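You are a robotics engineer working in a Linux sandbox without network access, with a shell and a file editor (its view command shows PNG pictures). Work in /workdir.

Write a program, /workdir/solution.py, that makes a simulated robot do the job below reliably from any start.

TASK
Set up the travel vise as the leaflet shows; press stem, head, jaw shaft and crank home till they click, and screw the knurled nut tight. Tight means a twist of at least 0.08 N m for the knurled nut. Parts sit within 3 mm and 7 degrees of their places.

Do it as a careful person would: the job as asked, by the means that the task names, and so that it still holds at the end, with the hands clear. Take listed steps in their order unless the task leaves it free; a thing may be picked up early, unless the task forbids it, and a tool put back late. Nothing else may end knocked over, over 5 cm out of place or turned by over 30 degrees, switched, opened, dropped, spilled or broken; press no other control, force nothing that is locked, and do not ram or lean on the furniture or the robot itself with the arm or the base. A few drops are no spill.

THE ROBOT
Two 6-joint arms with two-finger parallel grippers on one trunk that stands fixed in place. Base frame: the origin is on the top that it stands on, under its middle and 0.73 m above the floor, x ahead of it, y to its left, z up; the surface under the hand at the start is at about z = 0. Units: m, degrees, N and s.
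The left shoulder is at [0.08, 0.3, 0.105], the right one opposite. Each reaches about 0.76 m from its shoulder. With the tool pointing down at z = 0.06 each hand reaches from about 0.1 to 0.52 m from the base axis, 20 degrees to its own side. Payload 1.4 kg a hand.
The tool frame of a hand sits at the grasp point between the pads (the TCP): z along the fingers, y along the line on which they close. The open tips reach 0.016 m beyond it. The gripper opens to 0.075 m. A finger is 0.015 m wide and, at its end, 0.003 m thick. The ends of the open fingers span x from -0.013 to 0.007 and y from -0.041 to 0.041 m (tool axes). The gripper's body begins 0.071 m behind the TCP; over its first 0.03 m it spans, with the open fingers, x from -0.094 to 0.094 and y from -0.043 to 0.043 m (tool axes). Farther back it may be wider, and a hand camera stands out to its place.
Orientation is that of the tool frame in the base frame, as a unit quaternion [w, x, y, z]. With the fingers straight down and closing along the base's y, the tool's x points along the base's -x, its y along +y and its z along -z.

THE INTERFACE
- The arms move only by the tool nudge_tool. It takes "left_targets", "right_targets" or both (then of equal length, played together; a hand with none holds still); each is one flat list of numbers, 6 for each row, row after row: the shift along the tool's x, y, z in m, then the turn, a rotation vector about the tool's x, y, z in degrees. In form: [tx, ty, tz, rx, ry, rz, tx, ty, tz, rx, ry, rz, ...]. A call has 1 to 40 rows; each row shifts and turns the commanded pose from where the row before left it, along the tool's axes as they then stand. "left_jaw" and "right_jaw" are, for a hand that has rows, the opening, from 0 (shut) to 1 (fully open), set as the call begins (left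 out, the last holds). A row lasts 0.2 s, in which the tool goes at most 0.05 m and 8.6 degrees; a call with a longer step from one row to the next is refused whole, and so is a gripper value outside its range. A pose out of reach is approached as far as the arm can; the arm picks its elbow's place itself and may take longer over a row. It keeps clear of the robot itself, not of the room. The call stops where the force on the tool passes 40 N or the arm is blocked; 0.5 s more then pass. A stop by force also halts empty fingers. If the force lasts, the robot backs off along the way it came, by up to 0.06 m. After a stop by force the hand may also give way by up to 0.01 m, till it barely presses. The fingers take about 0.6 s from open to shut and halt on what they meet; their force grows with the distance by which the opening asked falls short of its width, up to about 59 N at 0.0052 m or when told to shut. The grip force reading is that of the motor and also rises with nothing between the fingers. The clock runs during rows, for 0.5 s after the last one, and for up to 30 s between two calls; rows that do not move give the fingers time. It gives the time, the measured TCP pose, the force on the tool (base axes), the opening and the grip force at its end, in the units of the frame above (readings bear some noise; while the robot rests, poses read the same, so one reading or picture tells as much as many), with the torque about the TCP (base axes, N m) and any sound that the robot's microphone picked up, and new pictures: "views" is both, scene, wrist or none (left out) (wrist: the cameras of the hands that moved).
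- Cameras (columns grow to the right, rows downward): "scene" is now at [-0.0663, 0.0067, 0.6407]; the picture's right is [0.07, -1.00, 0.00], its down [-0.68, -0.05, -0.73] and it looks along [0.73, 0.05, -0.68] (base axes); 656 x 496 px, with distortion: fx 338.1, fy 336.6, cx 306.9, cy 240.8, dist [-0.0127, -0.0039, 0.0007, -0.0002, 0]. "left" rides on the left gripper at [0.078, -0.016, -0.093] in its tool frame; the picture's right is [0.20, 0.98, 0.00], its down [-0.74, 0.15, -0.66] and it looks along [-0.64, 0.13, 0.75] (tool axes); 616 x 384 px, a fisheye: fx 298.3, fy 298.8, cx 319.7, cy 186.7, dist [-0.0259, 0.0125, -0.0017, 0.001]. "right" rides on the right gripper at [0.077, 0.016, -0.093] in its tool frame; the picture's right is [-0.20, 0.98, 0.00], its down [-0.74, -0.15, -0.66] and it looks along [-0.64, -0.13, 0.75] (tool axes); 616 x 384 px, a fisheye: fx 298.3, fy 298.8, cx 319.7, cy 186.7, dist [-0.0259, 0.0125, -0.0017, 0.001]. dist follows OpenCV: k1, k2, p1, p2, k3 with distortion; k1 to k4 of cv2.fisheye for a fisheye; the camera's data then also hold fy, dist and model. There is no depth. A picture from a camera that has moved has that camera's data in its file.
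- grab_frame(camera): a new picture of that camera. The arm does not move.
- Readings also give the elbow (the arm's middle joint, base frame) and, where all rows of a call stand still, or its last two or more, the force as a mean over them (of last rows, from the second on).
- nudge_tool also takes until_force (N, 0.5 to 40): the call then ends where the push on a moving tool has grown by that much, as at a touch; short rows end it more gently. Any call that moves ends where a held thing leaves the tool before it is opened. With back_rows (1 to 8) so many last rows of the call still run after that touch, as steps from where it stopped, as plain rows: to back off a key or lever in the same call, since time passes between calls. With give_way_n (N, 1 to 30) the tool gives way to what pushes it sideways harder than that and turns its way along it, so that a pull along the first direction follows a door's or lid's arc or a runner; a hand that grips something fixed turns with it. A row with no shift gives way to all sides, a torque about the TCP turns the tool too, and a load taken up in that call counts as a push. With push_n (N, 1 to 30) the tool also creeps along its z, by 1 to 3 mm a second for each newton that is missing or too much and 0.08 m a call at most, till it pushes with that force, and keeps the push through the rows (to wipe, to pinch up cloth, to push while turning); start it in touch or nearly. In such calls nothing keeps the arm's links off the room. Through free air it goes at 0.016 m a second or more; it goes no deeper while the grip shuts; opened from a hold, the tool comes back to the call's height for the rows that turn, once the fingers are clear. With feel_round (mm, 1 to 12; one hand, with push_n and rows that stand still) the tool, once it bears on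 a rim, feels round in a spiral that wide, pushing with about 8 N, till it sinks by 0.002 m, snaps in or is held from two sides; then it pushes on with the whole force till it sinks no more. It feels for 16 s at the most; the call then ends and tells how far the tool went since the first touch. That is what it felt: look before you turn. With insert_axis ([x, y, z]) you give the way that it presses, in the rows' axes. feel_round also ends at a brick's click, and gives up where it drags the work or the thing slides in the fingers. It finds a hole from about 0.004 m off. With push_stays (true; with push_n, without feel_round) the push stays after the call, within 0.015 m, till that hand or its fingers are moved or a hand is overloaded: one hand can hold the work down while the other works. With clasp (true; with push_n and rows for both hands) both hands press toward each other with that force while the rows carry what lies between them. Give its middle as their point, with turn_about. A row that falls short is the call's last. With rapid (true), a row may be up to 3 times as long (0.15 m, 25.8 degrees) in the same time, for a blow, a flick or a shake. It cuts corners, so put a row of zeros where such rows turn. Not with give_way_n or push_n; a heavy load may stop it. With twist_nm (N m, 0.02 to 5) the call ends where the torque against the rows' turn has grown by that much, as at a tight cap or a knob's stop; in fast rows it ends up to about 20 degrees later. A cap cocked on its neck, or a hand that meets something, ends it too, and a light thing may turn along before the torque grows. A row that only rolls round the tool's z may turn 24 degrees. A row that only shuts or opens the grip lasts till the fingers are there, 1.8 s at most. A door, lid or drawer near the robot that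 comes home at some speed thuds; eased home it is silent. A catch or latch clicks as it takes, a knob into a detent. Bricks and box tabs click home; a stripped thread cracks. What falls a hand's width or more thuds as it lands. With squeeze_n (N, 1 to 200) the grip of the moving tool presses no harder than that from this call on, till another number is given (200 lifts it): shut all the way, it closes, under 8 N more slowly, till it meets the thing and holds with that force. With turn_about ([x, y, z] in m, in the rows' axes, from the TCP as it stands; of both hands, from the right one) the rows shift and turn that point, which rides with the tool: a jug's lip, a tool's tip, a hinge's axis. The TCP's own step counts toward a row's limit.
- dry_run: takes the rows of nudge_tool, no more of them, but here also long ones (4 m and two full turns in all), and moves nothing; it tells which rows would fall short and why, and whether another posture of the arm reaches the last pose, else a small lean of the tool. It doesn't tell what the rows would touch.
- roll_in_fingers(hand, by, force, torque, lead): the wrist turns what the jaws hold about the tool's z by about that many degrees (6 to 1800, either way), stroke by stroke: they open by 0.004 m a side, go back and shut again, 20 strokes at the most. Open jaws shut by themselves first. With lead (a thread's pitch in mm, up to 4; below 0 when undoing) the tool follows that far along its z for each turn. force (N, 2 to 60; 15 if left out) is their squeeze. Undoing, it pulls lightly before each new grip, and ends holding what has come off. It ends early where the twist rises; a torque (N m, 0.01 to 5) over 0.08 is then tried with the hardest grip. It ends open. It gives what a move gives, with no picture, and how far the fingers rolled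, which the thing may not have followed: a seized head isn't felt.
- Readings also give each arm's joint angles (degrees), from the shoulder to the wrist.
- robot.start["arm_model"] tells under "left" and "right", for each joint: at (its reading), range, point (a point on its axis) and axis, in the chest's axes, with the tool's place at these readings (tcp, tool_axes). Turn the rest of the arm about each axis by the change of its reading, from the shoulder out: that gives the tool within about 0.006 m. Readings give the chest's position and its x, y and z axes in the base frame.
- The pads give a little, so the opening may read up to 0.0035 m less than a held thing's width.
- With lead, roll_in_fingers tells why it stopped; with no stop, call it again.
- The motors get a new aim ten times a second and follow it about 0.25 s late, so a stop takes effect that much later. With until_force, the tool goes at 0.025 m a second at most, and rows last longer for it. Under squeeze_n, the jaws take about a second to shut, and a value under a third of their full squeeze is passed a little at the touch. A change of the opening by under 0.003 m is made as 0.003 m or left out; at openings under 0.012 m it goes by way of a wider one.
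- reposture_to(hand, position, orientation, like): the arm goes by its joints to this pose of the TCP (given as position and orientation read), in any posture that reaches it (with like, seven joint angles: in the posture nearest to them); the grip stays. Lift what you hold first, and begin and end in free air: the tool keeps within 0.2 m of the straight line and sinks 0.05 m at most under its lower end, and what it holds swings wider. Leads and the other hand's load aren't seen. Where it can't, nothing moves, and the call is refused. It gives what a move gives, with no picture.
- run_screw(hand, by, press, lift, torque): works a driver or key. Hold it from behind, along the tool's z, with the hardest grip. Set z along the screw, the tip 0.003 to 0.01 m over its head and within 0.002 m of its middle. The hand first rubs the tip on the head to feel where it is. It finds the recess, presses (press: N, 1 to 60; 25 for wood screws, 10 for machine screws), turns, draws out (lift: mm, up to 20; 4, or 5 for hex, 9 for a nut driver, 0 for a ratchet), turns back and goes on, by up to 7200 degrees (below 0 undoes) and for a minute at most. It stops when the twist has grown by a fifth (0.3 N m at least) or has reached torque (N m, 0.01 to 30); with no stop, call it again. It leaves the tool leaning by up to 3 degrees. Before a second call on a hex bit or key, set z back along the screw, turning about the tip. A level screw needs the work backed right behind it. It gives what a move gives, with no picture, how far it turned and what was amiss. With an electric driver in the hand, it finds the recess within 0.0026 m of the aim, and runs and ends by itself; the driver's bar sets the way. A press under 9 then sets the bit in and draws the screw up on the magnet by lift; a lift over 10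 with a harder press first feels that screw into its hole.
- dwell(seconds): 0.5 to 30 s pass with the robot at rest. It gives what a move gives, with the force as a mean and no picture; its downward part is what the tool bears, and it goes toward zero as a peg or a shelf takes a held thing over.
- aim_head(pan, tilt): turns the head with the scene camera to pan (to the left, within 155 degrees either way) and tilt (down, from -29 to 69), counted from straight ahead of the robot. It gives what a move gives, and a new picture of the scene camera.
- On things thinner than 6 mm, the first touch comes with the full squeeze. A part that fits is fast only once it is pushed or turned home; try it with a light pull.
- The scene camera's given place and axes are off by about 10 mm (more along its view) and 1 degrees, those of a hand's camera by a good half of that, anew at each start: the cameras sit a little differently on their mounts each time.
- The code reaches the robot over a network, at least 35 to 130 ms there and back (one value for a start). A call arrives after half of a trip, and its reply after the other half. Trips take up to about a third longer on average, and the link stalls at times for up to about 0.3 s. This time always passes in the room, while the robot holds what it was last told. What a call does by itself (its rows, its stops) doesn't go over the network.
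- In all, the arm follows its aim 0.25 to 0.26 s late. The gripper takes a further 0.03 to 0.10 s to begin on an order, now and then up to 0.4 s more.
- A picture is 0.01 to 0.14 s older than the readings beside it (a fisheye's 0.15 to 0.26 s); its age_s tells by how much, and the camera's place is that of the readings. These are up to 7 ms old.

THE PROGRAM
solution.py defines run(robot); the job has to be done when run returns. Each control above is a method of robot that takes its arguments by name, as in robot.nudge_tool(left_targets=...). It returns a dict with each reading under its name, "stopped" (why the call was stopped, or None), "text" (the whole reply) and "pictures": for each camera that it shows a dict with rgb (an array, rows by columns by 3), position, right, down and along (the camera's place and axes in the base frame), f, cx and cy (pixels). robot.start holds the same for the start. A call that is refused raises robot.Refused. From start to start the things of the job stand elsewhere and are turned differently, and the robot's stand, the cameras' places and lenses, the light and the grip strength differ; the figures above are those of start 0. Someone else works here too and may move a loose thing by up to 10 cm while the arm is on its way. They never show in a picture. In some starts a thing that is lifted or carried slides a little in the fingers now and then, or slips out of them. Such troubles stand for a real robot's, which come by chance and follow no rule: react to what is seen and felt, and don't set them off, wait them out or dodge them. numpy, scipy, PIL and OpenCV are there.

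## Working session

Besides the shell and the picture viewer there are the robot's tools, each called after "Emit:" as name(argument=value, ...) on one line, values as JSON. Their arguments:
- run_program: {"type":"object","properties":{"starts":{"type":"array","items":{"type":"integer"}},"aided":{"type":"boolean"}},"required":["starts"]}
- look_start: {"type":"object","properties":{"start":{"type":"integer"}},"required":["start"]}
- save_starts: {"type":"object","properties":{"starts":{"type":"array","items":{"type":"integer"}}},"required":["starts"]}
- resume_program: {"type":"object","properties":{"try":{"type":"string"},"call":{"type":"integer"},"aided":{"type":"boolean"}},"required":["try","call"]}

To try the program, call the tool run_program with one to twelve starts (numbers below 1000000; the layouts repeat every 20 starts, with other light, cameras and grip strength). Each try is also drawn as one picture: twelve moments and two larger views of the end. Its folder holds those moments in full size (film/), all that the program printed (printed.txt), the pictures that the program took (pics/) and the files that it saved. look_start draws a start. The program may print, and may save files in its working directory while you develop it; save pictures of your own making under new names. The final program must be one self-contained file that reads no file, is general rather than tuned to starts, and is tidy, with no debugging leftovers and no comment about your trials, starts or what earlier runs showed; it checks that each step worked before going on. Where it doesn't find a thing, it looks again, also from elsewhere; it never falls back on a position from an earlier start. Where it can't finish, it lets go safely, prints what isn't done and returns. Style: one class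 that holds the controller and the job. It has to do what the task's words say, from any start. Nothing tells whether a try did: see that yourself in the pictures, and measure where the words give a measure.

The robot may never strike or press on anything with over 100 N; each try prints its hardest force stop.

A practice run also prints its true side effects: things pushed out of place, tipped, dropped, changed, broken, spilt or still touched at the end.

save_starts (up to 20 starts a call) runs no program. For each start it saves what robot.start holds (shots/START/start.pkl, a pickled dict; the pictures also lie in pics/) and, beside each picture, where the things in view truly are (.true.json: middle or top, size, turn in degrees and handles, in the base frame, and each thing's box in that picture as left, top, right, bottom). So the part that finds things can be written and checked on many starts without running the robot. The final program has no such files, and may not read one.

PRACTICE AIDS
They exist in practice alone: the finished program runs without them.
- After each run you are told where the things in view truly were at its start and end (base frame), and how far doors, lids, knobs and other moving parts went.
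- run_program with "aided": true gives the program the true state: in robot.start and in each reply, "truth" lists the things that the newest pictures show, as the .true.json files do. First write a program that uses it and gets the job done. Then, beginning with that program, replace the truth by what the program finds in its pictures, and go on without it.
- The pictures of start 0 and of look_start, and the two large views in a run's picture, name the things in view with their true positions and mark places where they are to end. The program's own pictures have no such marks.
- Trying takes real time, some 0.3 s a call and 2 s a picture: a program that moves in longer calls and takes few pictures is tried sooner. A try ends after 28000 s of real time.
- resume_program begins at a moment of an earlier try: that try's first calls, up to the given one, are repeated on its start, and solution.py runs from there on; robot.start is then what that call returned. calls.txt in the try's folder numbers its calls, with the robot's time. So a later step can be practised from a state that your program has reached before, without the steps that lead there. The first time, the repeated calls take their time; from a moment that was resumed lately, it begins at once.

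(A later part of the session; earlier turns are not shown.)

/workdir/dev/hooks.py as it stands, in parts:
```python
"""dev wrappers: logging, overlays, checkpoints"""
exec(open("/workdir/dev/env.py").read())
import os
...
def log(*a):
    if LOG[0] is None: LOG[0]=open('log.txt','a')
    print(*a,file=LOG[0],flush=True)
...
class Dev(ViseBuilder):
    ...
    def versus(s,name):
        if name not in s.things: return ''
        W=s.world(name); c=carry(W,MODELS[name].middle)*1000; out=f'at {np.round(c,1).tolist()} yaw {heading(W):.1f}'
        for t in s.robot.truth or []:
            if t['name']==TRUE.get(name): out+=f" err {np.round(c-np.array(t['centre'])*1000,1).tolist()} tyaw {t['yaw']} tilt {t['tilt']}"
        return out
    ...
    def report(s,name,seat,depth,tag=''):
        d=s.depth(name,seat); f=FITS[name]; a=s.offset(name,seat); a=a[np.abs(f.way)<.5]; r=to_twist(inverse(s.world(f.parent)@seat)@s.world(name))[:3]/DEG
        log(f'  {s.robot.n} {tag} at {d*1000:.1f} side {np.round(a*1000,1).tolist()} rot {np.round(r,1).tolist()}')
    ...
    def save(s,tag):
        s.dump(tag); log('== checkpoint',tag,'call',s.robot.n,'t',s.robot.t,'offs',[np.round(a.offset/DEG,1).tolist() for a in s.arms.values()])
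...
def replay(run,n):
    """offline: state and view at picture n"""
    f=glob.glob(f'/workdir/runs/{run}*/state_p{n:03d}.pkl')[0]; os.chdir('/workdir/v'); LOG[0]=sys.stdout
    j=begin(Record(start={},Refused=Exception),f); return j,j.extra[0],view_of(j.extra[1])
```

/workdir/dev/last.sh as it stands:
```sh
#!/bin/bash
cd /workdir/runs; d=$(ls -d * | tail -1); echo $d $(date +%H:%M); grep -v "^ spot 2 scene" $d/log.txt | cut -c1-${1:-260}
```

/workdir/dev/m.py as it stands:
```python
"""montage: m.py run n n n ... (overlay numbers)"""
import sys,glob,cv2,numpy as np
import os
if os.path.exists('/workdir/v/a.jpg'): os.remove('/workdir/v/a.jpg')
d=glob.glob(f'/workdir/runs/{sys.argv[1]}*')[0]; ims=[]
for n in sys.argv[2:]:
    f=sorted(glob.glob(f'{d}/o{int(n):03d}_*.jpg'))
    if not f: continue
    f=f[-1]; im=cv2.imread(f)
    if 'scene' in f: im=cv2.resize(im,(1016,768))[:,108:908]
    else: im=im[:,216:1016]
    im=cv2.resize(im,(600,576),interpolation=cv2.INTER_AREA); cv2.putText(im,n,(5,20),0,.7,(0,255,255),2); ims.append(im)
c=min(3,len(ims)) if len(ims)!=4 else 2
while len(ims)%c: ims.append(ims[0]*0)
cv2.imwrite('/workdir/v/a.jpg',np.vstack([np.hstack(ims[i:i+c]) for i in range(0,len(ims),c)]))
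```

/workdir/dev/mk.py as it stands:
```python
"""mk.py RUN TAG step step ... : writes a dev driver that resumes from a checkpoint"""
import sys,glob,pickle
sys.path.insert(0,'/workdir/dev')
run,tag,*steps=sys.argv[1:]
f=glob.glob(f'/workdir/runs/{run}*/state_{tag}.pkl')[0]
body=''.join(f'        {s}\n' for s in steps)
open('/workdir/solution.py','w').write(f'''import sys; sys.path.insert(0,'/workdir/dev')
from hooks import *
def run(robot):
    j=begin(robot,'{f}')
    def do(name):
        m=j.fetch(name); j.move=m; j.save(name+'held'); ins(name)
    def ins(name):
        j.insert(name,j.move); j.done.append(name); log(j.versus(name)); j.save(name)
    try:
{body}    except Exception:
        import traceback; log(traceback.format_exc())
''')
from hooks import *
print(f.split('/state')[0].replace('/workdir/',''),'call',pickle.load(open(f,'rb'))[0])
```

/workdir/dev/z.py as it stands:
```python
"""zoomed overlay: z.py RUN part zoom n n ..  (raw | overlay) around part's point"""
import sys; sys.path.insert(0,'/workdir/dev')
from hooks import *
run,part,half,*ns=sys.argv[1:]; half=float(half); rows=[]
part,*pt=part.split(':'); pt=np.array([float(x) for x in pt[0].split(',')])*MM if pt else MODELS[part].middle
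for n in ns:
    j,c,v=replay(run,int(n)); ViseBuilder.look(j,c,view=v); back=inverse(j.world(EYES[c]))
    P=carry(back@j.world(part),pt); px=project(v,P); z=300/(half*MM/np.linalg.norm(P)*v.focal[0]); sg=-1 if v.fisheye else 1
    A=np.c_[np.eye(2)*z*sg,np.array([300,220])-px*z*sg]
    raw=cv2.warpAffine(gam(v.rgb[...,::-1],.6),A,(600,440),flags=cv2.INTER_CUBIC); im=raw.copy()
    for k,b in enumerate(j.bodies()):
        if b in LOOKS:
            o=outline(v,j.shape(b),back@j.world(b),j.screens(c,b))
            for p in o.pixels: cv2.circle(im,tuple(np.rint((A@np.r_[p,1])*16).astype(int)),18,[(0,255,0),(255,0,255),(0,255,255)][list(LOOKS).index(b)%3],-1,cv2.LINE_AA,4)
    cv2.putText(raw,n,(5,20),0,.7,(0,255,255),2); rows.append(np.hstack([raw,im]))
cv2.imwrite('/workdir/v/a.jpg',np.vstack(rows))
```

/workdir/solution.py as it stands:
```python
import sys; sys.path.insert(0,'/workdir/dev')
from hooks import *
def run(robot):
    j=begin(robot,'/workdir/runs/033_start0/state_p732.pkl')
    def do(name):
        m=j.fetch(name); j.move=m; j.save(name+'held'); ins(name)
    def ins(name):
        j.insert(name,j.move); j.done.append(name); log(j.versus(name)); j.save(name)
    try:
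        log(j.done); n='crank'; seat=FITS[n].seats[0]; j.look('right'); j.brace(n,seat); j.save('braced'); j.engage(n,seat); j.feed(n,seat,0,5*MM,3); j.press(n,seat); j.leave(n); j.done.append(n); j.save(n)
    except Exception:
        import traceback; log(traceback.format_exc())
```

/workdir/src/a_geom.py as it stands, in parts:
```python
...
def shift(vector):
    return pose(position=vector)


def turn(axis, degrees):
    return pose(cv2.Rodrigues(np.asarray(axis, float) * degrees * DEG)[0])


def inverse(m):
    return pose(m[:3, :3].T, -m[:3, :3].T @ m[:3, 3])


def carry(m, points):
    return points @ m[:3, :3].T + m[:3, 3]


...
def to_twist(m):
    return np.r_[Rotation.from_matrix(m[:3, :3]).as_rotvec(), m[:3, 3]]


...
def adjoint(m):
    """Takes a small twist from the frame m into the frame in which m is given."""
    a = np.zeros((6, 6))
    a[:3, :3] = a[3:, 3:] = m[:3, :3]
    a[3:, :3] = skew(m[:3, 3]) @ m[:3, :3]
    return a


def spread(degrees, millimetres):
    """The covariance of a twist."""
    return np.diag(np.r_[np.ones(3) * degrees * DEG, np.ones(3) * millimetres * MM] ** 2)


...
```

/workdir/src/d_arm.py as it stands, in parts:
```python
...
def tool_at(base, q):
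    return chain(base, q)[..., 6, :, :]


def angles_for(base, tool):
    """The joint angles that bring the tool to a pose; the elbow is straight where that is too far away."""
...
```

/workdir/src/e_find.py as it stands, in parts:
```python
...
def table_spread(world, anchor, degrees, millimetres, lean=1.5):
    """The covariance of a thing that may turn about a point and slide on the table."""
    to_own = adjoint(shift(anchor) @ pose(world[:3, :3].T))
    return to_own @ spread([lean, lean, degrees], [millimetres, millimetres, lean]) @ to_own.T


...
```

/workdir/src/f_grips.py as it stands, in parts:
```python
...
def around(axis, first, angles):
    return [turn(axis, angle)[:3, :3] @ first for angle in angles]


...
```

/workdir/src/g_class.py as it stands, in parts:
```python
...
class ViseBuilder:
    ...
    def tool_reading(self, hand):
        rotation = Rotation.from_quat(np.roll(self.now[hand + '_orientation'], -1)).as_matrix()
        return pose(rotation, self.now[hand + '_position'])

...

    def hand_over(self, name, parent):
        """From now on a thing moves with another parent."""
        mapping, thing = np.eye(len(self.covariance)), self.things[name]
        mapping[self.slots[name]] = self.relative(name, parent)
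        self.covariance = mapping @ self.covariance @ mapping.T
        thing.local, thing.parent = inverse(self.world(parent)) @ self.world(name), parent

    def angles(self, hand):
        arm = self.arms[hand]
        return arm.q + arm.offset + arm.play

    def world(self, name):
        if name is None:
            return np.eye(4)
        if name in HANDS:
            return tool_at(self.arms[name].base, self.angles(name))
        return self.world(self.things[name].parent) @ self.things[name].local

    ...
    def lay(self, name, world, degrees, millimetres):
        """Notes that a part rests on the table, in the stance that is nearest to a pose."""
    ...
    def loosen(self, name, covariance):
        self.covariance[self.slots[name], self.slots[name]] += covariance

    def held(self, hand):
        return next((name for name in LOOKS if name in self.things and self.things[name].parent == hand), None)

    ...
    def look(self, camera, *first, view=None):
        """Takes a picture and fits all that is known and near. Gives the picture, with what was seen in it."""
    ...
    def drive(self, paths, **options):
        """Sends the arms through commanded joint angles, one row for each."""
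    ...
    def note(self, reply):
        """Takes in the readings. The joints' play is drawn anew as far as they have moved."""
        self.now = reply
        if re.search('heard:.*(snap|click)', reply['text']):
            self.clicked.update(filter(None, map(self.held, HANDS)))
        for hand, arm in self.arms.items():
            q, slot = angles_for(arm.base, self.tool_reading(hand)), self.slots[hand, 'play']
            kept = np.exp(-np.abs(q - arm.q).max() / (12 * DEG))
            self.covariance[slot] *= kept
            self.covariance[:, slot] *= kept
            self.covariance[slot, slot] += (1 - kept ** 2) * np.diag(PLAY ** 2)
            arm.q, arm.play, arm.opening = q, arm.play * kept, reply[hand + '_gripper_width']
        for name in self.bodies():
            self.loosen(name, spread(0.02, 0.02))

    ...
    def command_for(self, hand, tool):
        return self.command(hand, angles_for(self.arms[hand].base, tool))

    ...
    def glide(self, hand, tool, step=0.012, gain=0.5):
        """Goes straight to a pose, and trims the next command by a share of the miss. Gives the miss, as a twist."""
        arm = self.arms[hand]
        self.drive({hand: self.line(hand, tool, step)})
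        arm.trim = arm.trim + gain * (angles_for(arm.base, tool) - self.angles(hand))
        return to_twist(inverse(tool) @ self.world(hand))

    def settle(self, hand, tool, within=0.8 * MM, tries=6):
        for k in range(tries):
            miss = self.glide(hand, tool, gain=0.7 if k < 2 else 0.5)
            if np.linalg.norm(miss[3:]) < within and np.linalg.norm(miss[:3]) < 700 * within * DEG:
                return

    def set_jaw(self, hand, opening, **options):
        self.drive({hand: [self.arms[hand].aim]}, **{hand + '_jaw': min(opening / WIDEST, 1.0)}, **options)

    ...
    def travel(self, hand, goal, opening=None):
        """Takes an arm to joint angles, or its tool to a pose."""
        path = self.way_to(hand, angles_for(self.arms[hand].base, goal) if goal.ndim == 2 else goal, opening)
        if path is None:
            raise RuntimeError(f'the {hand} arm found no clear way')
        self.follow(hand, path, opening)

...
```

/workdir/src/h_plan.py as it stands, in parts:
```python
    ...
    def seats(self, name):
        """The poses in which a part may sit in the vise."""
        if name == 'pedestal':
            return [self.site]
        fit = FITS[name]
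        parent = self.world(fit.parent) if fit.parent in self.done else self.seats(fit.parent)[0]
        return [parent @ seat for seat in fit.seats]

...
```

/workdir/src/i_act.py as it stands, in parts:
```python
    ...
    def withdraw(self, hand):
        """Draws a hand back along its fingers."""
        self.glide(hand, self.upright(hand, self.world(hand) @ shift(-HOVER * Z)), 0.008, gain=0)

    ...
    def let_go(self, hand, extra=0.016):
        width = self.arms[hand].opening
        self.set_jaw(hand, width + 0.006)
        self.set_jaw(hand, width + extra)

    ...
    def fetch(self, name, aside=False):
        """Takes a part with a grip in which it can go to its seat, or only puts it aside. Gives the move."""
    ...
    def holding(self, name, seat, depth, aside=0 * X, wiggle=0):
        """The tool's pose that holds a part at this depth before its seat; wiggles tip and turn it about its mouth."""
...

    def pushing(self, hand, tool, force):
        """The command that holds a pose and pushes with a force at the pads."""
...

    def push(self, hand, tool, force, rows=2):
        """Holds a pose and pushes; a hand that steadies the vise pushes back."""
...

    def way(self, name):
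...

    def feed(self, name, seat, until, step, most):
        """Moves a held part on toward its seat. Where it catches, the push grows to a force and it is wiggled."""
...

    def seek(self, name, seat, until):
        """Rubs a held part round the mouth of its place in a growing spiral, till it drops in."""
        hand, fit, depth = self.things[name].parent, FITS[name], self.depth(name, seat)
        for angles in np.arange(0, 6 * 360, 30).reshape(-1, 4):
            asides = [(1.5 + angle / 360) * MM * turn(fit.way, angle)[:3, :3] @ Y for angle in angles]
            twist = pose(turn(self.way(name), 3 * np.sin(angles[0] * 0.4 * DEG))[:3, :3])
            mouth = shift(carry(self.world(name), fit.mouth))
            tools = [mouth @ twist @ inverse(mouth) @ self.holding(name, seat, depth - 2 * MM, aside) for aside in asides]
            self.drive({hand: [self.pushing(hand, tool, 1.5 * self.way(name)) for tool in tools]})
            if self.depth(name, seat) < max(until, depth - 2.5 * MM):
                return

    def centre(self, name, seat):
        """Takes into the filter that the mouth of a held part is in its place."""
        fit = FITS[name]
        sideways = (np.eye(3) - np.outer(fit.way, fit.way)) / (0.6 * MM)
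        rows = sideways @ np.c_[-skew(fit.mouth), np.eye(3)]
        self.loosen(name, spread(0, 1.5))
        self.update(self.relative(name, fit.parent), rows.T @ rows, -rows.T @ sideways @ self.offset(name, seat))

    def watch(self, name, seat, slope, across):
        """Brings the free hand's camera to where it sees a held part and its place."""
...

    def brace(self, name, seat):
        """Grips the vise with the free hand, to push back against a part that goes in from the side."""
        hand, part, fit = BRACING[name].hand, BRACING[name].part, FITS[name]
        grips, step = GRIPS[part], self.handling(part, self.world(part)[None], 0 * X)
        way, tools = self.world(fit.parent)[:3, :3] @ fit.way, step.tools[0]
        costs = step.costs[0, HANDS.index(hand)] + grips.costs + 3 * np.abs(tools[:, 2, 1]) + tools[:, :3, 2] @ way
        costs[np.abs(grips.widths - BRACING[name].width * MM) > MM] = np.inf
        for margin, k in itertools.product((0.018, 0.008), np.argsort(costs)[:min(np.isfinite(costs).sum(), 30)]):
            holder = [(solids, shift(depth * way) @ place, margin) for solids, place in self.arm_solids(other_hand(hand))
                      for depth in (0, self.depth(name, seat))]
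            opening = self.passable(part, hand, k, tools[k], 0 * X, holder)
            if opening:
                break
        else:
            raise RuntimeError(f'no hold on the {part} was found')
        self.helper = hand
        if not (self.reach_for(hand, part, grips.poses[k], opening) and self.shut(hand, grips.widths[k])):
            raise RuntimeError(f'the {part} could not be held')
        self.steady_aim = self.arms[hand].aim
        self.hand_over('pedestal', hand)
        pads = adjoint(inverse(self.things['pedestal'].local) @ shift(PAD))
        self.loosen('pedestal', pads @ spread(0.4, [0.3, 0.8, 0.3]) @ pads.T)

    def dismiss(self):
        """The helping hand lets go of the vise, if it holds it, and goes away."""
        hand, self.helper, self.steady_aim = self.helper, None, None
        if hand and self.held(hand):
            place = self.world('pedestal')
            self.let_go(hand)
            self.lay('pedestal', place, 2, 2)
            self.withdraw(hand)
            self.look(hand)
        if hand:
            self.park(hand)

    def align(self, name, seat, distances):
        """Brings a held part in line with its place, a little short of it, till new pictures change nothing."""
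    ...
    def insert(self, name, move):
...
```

```bash
cd /workdir; python - <<'E'
p='src/i_act.py'; s=open(p).read()
a=s.index("    def seek(self"); b=s.index("    def centre(self")
s=s[:a]+'''    def seek(self, name, seat, until):
        """Rubs a held part round the mouth of its place in a growing spiral, till it drops in."""
        hand, fit, depth = self.things[name].parent, FITS[name], self.depth(name, seat)
        middle, radius, offset = 0 * X, 1.5 * MM, self.offset(name, seat)
        for angles in np.arange(0, 10 * 360, 30).reshape(-1, 4):
            lead, roll = min(depth, self.depth(name, seat)) - 2 * MM, 3 * np.sin(angles[0] * 0.4 * DEG)
            tools = [self.holding(name, seat @ turn(fit.way, roll), lead, middle + radius * aside)
                     for aside in around(fit.way, Y, angles)]
            self.drive({hand: [self.pushing(hand, tool, self.way(name)) for tool in tools]})
            before, offset = offset, self.offset(name, seat)
            aside = offset - (offset @ fit.way) * fit.way
            if self.depth(name, seat) < max(until, depth - 2.5 * MM) or np.linalg.norm(aside) > 6 * MM:
                return
            middle = middle - 0.3 * aside
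            radius += (0.25 if np.linalg.norm(offset - before) > 1.5 * MM else 0.7) * MM
            if radius > 0.013:
                return

'''+s[b:]
s=s.replace('''        self.steady_aim = self.arms[hand].aim
        self.hand_over('pedestal', hand)
        pads = adjoint(inverse(self.things['pedestal'].local) @ shift(PAD))
        self.loosen('pedestal', pads @ spread(0.4, [0.3, 0.8, 0.3]) @ pads.T)
''','''        self.steady_aim = self.arms[hand].aim
        self.loosen('pedestal', table_spread(self.world('pedestal'), 0 * X, 0.5, 0.7, 0.1))
''')
s=s.replace('''        hand, self.helper, self.steady_aim = self.helper, None, None
        if hand and self.held(hand):
            place = self.world('pedestal')
            self.let_go(hand)
            self.lay('pedestal', place, 2, 2)
            self.withdraw(hand)
            self.look(hand)
''','''        hand, bracing = self.helper, self.steady_aim is not None
        self.helper = self.steady_aim = None
        if bracing:
            self.let_go(hand)
            self.loosen('pedestal', table_spread(self.world('pedestal'), 0 * X, 1, 1.5, 0.1))
            self.withdraw(hand)
            self.look(hand)
''')
open(p,'w').write(s)
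p='src/g_class.py'; s=open(p).read()
a=s.index("    def hand_over(self"); b=s.index("    def angles(self")
s=s[:a]+s[b:]
s=s.replace('''        """Takes in the readings. The joints' play is drawn anew as far as they have moved."""
        self.now = reply
''','''        """Takes in the readings. The joints' play is drawn anew as far as they have moved. Along its shaft, the vise
        goes with a hand that steadies it."""
        if self.steady_aim is not None:
            before, self.now = carry(self.tool_reading(self.helper), PAD), reply
            vise = self.things['pedestal']
            vise.local = vise.local @ shift(X * (vise.local[:3, 0] @ (carry(self.tool_reading(self.helper), PAD) - before)))
        self.now = reply
''')
open(p,'w').write(s)
E
cat > dev/t19.py <<'E'
# nut: feasibility of tool-down poses over site
import sys; sys.path.insert(0,'/workdir/dev')
from hooks import *
j,c,v=replay('034',810)
for sx,sy in ((0.17,-0.06),(0.185,-0.06),(0.2,-0.06),(0.2,-0.02),(0.23,-0.06)):
  for hand in HANDS:
    a=j.arms[hand]; out=[]
    for z in (0.160,0.165,0.170,0.175):
        T=shift([sx,sy,z])@turn(Y,180); q=angles_for(a.base,T)/DEG; out.append(np.round(q[[0,1,2,3,5]]).tolist())
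    print(sx,sy,hand,out)
print(j.arms['left'].base)
E
python dev/t19.py
```

```text
0.17 -0.06 left [[-67.0, 29.0, 60.0, 91.0, -67.0], [-67.0, 29.0, 58.0, 92.0, -67.0], [-67.0, 30.0, 56.0, 94.0, -67.0], [-67.0, 30.0, 54.0, 95.0, -67.0]]
0.17 -0.06 right [[57.0, 3.0, 93.0, 83.0, 57.0], [57.0, 3.0, 92.0, 85.0, 57.0], [57.0, 4.0, 91.0, 86.0, 57.0], [57.0, 4.0, 89.0, 87.0, 57.0]]
0.185 -0.06 left [[-65.0, 31.0, 57.0, 92.0, -65.0], [-65.0, 31.0, 55.0, 93.0, -65.0], [-65.0, 32.0, 53.0, 95.0, -65.0], [-65.0, 32.0, 51.0, 96.0, -65.0]]
0.185 -0.06 right [[55.0, 5.0, 91.0, 84.0, 55.0], [55.0, 5.0, 90.0, 85.0, 55.0], [55.0, 5.0, 89.0, 86.0, 55.0], [55.0, 6.0, 87.0, 87.0, 55.0]]
0.2 -0.06 left [[-63.0, 33.0, 54.0, 93.0, -63.0], [-63.0, 33.0, 52.0, 95.0, -63.0], [-63.0, 34.0, 50.0, 96.0, -63.0], [-63.0, 35.0, 48.0, 98.0, -63.0]]
0.2 -0.06 right [[53.0, 7.0, 89.0, 84.0, 53.0], [53.0, 7.0, 88.0, 85.0, 53.0], [53.0, 7.0, 86.0, 86.0, 53.0], [53.0, 8.0, 85.0, 87.0, 53.0]]
0.2 -0.02 left [[-60.0, 23.0, 69.0, 88.0, -60.0], [-60.0, 23.0, 68.0, 89.0, -60.0], [-60.0, 23.0, 66.0, 91.0, -60.0], [-60.0, 24.0, 64.0, 92.0, -60.0]]
0.2 -0.02 right [[57.0, 14.0, 80.0, 85.0, 57.0], [57.0, 15.0, 79.0, 86.0, 57.0], [57.0, 15.0, 77.0, 88.0, 57.0], [57.0, 15.0, 76.0, 89.0, 57.0]]
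0.23 -0.06 left [[-59.0, 38.0, 46.0, 96.0, -59.0], [-59.0, 39.0, 43.0, 98.0, -59.0], [-59.0, 40.0, 41.0, 100.0, -59.0], [-59.0, 41.0, 37.0, 102.0, -59.0]]
0.23 -0.06 right [[48.0, 11.0, 84.0, 85.0, 48.0], [48.0, 12.0, 83.0, 86.0, 48.0], [48.0, 12.0, 81.0, 87.0, 48.0], [48.0, 12.0, 80.0, 88.0, 48.0]]
[0.06 0.3  0.  ]
```

```bash
cd /workdir; cat > /tmp/x.py <<'E'
def exp(j):
    name='nut'; fit=FITS[name]
    m=j.fetch(name); j.move=m; j.save('nutheld'); hand=m.hand
    seat=fit.seats[m.seat]; first=seat@turn(fit.way,-STROKE/2)
    j.travel(hand,j.holding(name,first,fit.travel+0.012))
    j.watch(name,first,0.3,j.world('head')[:3,3]-j.world(EYES[hand])[:3,3])
    j.align(name,first,(0.012,0.005,0.005,0.005))
    j.settle(hand,j.holding(name,first,fit.travel+0.004),0.6*MM)
    for d in (3,2,1,0): j.glide(hand,j.holding(name,first,fit.travel+d*MM),gain=0.4)
    j.feed(name,first,0,2.5*MM,2)
    j.look(hand); j.look(j.helper); j.report(name,first,0); log(j.versus(name)); j.save('nuton')
E
python dev/mk.py 034 crank "exec(open('/tmp/x.py').read(),globals()); exp(j)"
```

```text
runs/034_start0 call 810
```

Emit:
resume_program(try="runs/034_start0", call=810, aided=true)

```text
start 0: the program ran to its end; ended at 1031 s after 57 calls; force stops 0; side effects: tv nut is still touched; picture: runs/035_start0/film.png
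truly, at the start (base frame, m): vise pedestal middle [0.458, -0.019, 0.016], turned -177.0 degrees; brass sleeve middle [0.467, 0.079, 0.018], turned -114.0 degrees; bobbin rest middle [0.292, 0.137, 0.023], turned 70.0 degrees; sight screen middle [0.45, -0.23, 0.033], turned 129.0 degrees; square stem middle [0.485, 0.17, 0.06], turned -90.0 degrees; vise head middle [0.345, -0.186, 0.011], turned -93.0 degrees; jaw shaft middle [0.305, -0.03, 0.024], turned 90.0 degrees; rotary crank middle [0.421, 0.211, 0.008], turned 131.0 degrees; knurled nut middle [0.373, -0.12, 0.007], turned -169.0 degrees; sun gear middle [0.39, 0.315, 0.021], turned -80.0 degrees; crank knob middle [0.318, 0.312, 0.01], turned -90.0 degrees; planet gear middle [0.475, 0.325, 0.006], turned -67.0 degrees; planet gear middle [0.405, 0.39, 0.006], turned -44.0 degrees; crank arm middle [0.314, 0.397, 0.009], turned -102.0 degrees; planet gear middle [0.485, 0.405, 0.006], turned -90.0 degrees; pin cap middle [0.303, 0.49, 0.006], turned -90.0 degrees
truly, at the end (base frame, m): vise pedestal middle [0.178, -0.073, 0.016], turned -88.0 degrees; brass sleeve middle [0.178, -0.038, 0.05], turned -178.0 degrees; bobbin rest middle [0.18, -0.102, 0.089], turned -88.0 degrees; sight screen middle [0.199, -0.094, 0.113], turned -88.0 degrees; square stem middle [0.177, -0.038, 0.066], turned -178.0 degrees; vise head middle [0.177, -0.038, 0.129], turned -88.0 degrees; jaw shaft middle [0.178, -0.07, 0.134], turned 23.0 degrees; rotary crank middle [0.176, -0.005, 0.121], turned 117.0 degrees; knurled nut middle [0.176, -0.037, 0.159], turned -158.0 degrees; crank knob middle [0.318, 0.315, 0.01], turned -90.0 degrees; sun gear middle [0.39, 0.315, 0.021], turned -80.0 degrees
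```

```bash
cd /workdir; dev/last.sh 220
```

```text
035_start0 01:05
 look 812 r   
 spot 812 right nut True nut 88 d2.6,0.7 at [365.4, -118.7, 6.6] yaw 0.0 err [-7.6, 1.3, -0.4] tyaw -169.0 tilt 0 0.1s
PLAN nut left grip 232 seat 10 cost 0.1 open 42 q [-54.0, 50.0, 56.0, 53.0, 87.0, -9.0] -> [-72.0, 8.0, 87.0, 64.0, 90.0, 1.0] [172.0, -37.0, 145.0] 0.1s
 look 818 l nut 81 d1.7,1.0  
 look 821 l nut 80 d0.4,2.9  
 jaw 829 left 0 -> 16.7 58.7
 look 831 l nut 77  
== checkpoint nutheld call 831 t 991.4 offs [[-0.5, 0.8, -0.2, 2.3, -2.7, -2.3], [0.2, 0.7, -0.6, 2.0, 0.4, -1.4]]
 look 840 l nut 83; pede 86 d1.0,0.2; scre 73; rest 81; shaf 76 d1.0,0.6; head 70 d0.9,0.3; cran 82 d1.0,1.2  
 look 841 r scre 72 d1.0,0.2; shaf 64; head 73  
 look 847 l nut 79; pede 79; scre 76; rest 82; shaf 81; head 66; cran 85; slee 69  
 look 848 r scre 71; shaf 64; head 71  
  865 feed 7.5 7.2/1N 7.0/2N 6.9/1N 7.0/2N 6.9/2N 6.9/2N at 6.9 side [-0.4, -0.0] rot [0.5, -0.9, -1.8]
 look 866 l pede 78 d1.3,0.2; scre 74; rest 81; shaf 78; head 64; cran 83; slee 71; nut 81  
 look 867 r scre 71; shaf 58; head 73  
  867  at 7.3 side [0.3, -0.1] rot [0.4, -1.2, -1.6]
at [170.9, -36.4, 159.1] yaw 15.7 err [-5.1, 0.6, 0.1] tyaw -158.0 tilt 1
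== checkpoint nuton call 867 t 1030.0 offs [[-0.5, 0.8, -0.3, 2.3, -2.7, -2.3], [0.2, 0.6, -0.5, 1.9, 0.4, -1.4]]
```

```bash
cd /workdir; python dev/z.py 035 head:0,0,15 40 848 866 867; python dev/m.py 035 848 >/dev/null; cp v/a.jpg v/b.jpg;  python dev/z.py 035 head:0,0,15 40 848 866 867
```

```text
(no output)
```

View /workdir/v/a.jpg

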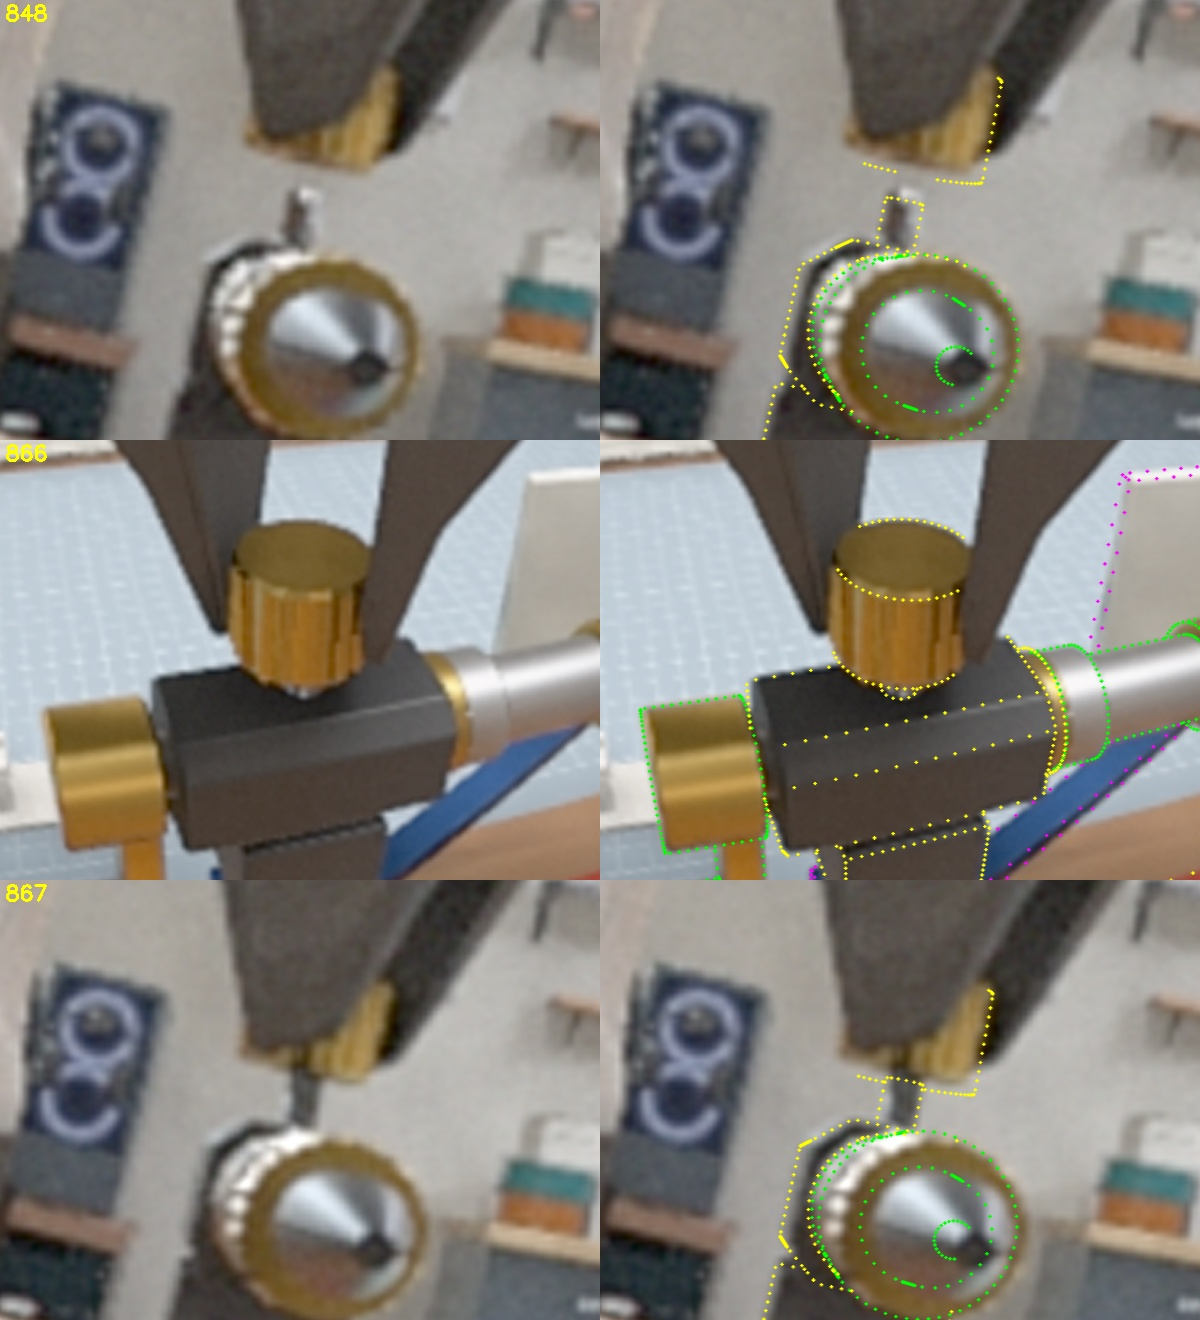

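```bash
cd /workdir; cat > /tmp/x.py <<'E'
def exp(j):
    name='nut'; fit=FITS[name]; m=j.move; hand=m.hand; seat=fit.seats[m.seat]; way=j.way(name)
    def st():
        a=j.arms[hand]; o=j.offset(name,seat)*1000; tw=to_twist(inverse(tool_at(a.base,a.q))@tool_at(a.base,a.aim))[:3]
        return f"{o[2]:.1f}({o[0]:.1f},{o[1]:.1f}) T{j.now[hand+'_ft_torque'][2]:.2f} F{j.now[hand+'_force'][2]:.1f} lag{(j.world(hand)[:3,:3]@tw)@way/DEG:.1f}"
    def at(a,d): return j.holding(name,seat@turn(fit.way,a),d)
    for k in range(8):
        d=j.depth(name,seat); out=[st()]
        for part in (np.linspace(-45,0,7)[1:],np.linspace(0,45,7)[1:]):
            j.drive({hand:[j.pushing(hand,at(a,d-.7*MM),2*way) for a in part]}); out.append(st())
        j.push(hand,j.world(hand),0*X); d=j.depth(name,seat)
        j.set_jaw(hand,0.028); 
        j.drive({hand:[j.command_for(hand,at(a,d)) for a in np.linspace(45,-45,13)[1:]]})
        j.settle(hand,at(-45,d)); 
        if k%2==0: j.robot.grab_frame(camera='right'); out.append(str([t['centre']+[t['yaw'],t['tilt']] for t in j.robot.truth if t['name']=='knurled nut']))
        j.set_jaw(hand,0,squeeze_n=25)
        log(k,' | '.join(out))
        if j.arms[hand].opening<.012: break
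    j.look(hand); j.look('right'); j.report(name,seat,0); j.save('x')
E
python dev/mk.py 035 nuton "exec(open('/tmp/x.py').read(),globals()); exp(j)"
```

```text
runs/035_start0 call 867
```

Emit:
resume_program(try="runs/035_start0", call=867, aided=true)

```text
start 0: the program ran to its end; ended at 1044 s after 12 calls; force stops 0; side effects: none; picture: runs/036_start0/film.png
truly, at the start (base frame, m): vise pedestal middle [0.458, -0.019, 0.016], turned -177.0 degrees; brass sleeve middle [0.467, 0.079, 0.018], turned -114.0 degrees; bobbin rest middle [0.292, 0.137, 0.023], turned 70.0 degrees; sight screen middle [0.45, -0.23, 0.033], turned 129.0 degrees; square stem middle [0.485, 0.17, 0.06], turned -90.0 degrees; vise head middle [0.345, -0.186, 0.011], turned -93.0 degrees; jaw shaft middle [0.305, -0.03, 0.024], turned 90.0 degrees; rotary crank middle [0.421, 0.211, 0.008], turned 131.0 degrees; knurled nut middle [0.373, -0.12, 0.007], turned -169.0 degrees; sun gear middle [0.39, 0.315, 0.021], turned -80.0 degrees; crank knob middle [0.318, 0.312, 0.01], turned -90.0 degrees; planet gear middle [0.475, 0.325, 0.006], turned -67.0 degrees; planet gear middle [0.405, 0.39, 0.006], turned -44.0 degrees; crank arm middle [0.314, 0.397, 0.009], turned -102.0 degrees; planet gear middle [0.485, 0.405, 0.006], turned -90.0 degrees; pin cap middle [0.303, 0.49, 0.006], turned -90.0 degrees
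truly, at the end (base frame, m): vise pedestal middle [0.178, -0.073, 0.016], turned -88.0 degrees; brass sleeve middle [0.178, -0.038, 0.05], turned -178.0 degrees; bobbin rest middle [0.18, -0.102, 0.089], turned -88.0 degrees; sight screen middle [0.198, -0.094, 0.113], turned -88.0 degrees; square stem middle [0.177, -0.038, 0.066], turned -178.0 degrees; vise head middle [0.177, -0.038, 0.129], turned -88.0 degrees; jaw shaft middle [0.178, -0.07, 0.134], turned 23.0 degrees; rotary crank middle [0.176, -0.005, 0.121], turned 119.0 degrees; knurled nut middle [0.208, -0.014, 0.019], turned 133.0 degrees; crank knob middle [0.318, 0.315, 0.01], turned -90.0 degrees; sun gear middle [0.39, 0.315, 0.021], turned -80.0 degrees
```

```bash
cd /workdir; dev/last.sh 220
```

```text
036_start0 01:07
   # 871 nudge_tool None heard: thud
 jaw 877 left 0 -> 0.0 0.0
0 7.3(0.3,0.1) T0.01 F0.9 lag0.1 | 7.2(1.5,-0.3) T0.03 F2.3 lag0.2 | 7.1(0.9,-0.6) T0.04 F0.1 lag0.1 | [[0.208, -0.014, 0.019, 133.0, 90]]
 look 878 l pede 68 d0.9,0.1; scre 76; rest 81; shaf 80; head 68; cran 83; slee 76 MISS ['nut']
 look 879 r scre 71; shaf 59; head 70  
  879  at 7.5 side [1.6, 0.2] rot [0.3, -0.0, 45.1]
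== checkpoint x call 879 t 1043.5 offs [[-0.4, 0.8, -0.3, 2.3, -2.7, -2.3], [0.2, 0.6, -0.5, 1.9, 0.4, -1.4]]
```

```bash
cd /workdir; wc -l src/*.py dev/*.py; ls runs | tail -5
```

```text
   184 src/a_geom.py
    86 src/b_models.py
   260 src/c_vision.py
    60 src/d_arm.py
   121 src/e_find.py
   106 src/f_grips.py
   480 src/g_class.py
   173 src/h_plan.py
   347 src/i_act.py
    35 dev/cam.py
    33 dev/col.py
    56 dev/dims.py
    25 dev/env.py
    33 dev/fing.py
    36 dev/grid.py
    97 dev/hooks.py
    33 dev/kin.py
    38 dev/lib0.py
    15 dev/m.py
    20 dev/mk.py
     9 dev/shots.py
     6 dev/show.py
    21 dev/t1.py
    23 dev/t10.py
    32 dev/t11.py
     8 dev/t12.py
     6 dev/t13.py
    11 dev/t14.py
    11 dev/t15.py
     4 dev/t16.py
    27 dev/t17.py
    18 dev/t18.py
    11 dev/t19.py
    14 dev/t2.py
    47 dev/t3.py
    22 dev/t4.py
    47 dev/t5.py
    67 dev/t6.py
    16 dev/t7.py
    22 dev/t8.py
    19 dev/t9.py
    16 dev/z.py
  2695 total
032_start0
033_start0
034_start0
035_start0
036_start0
```

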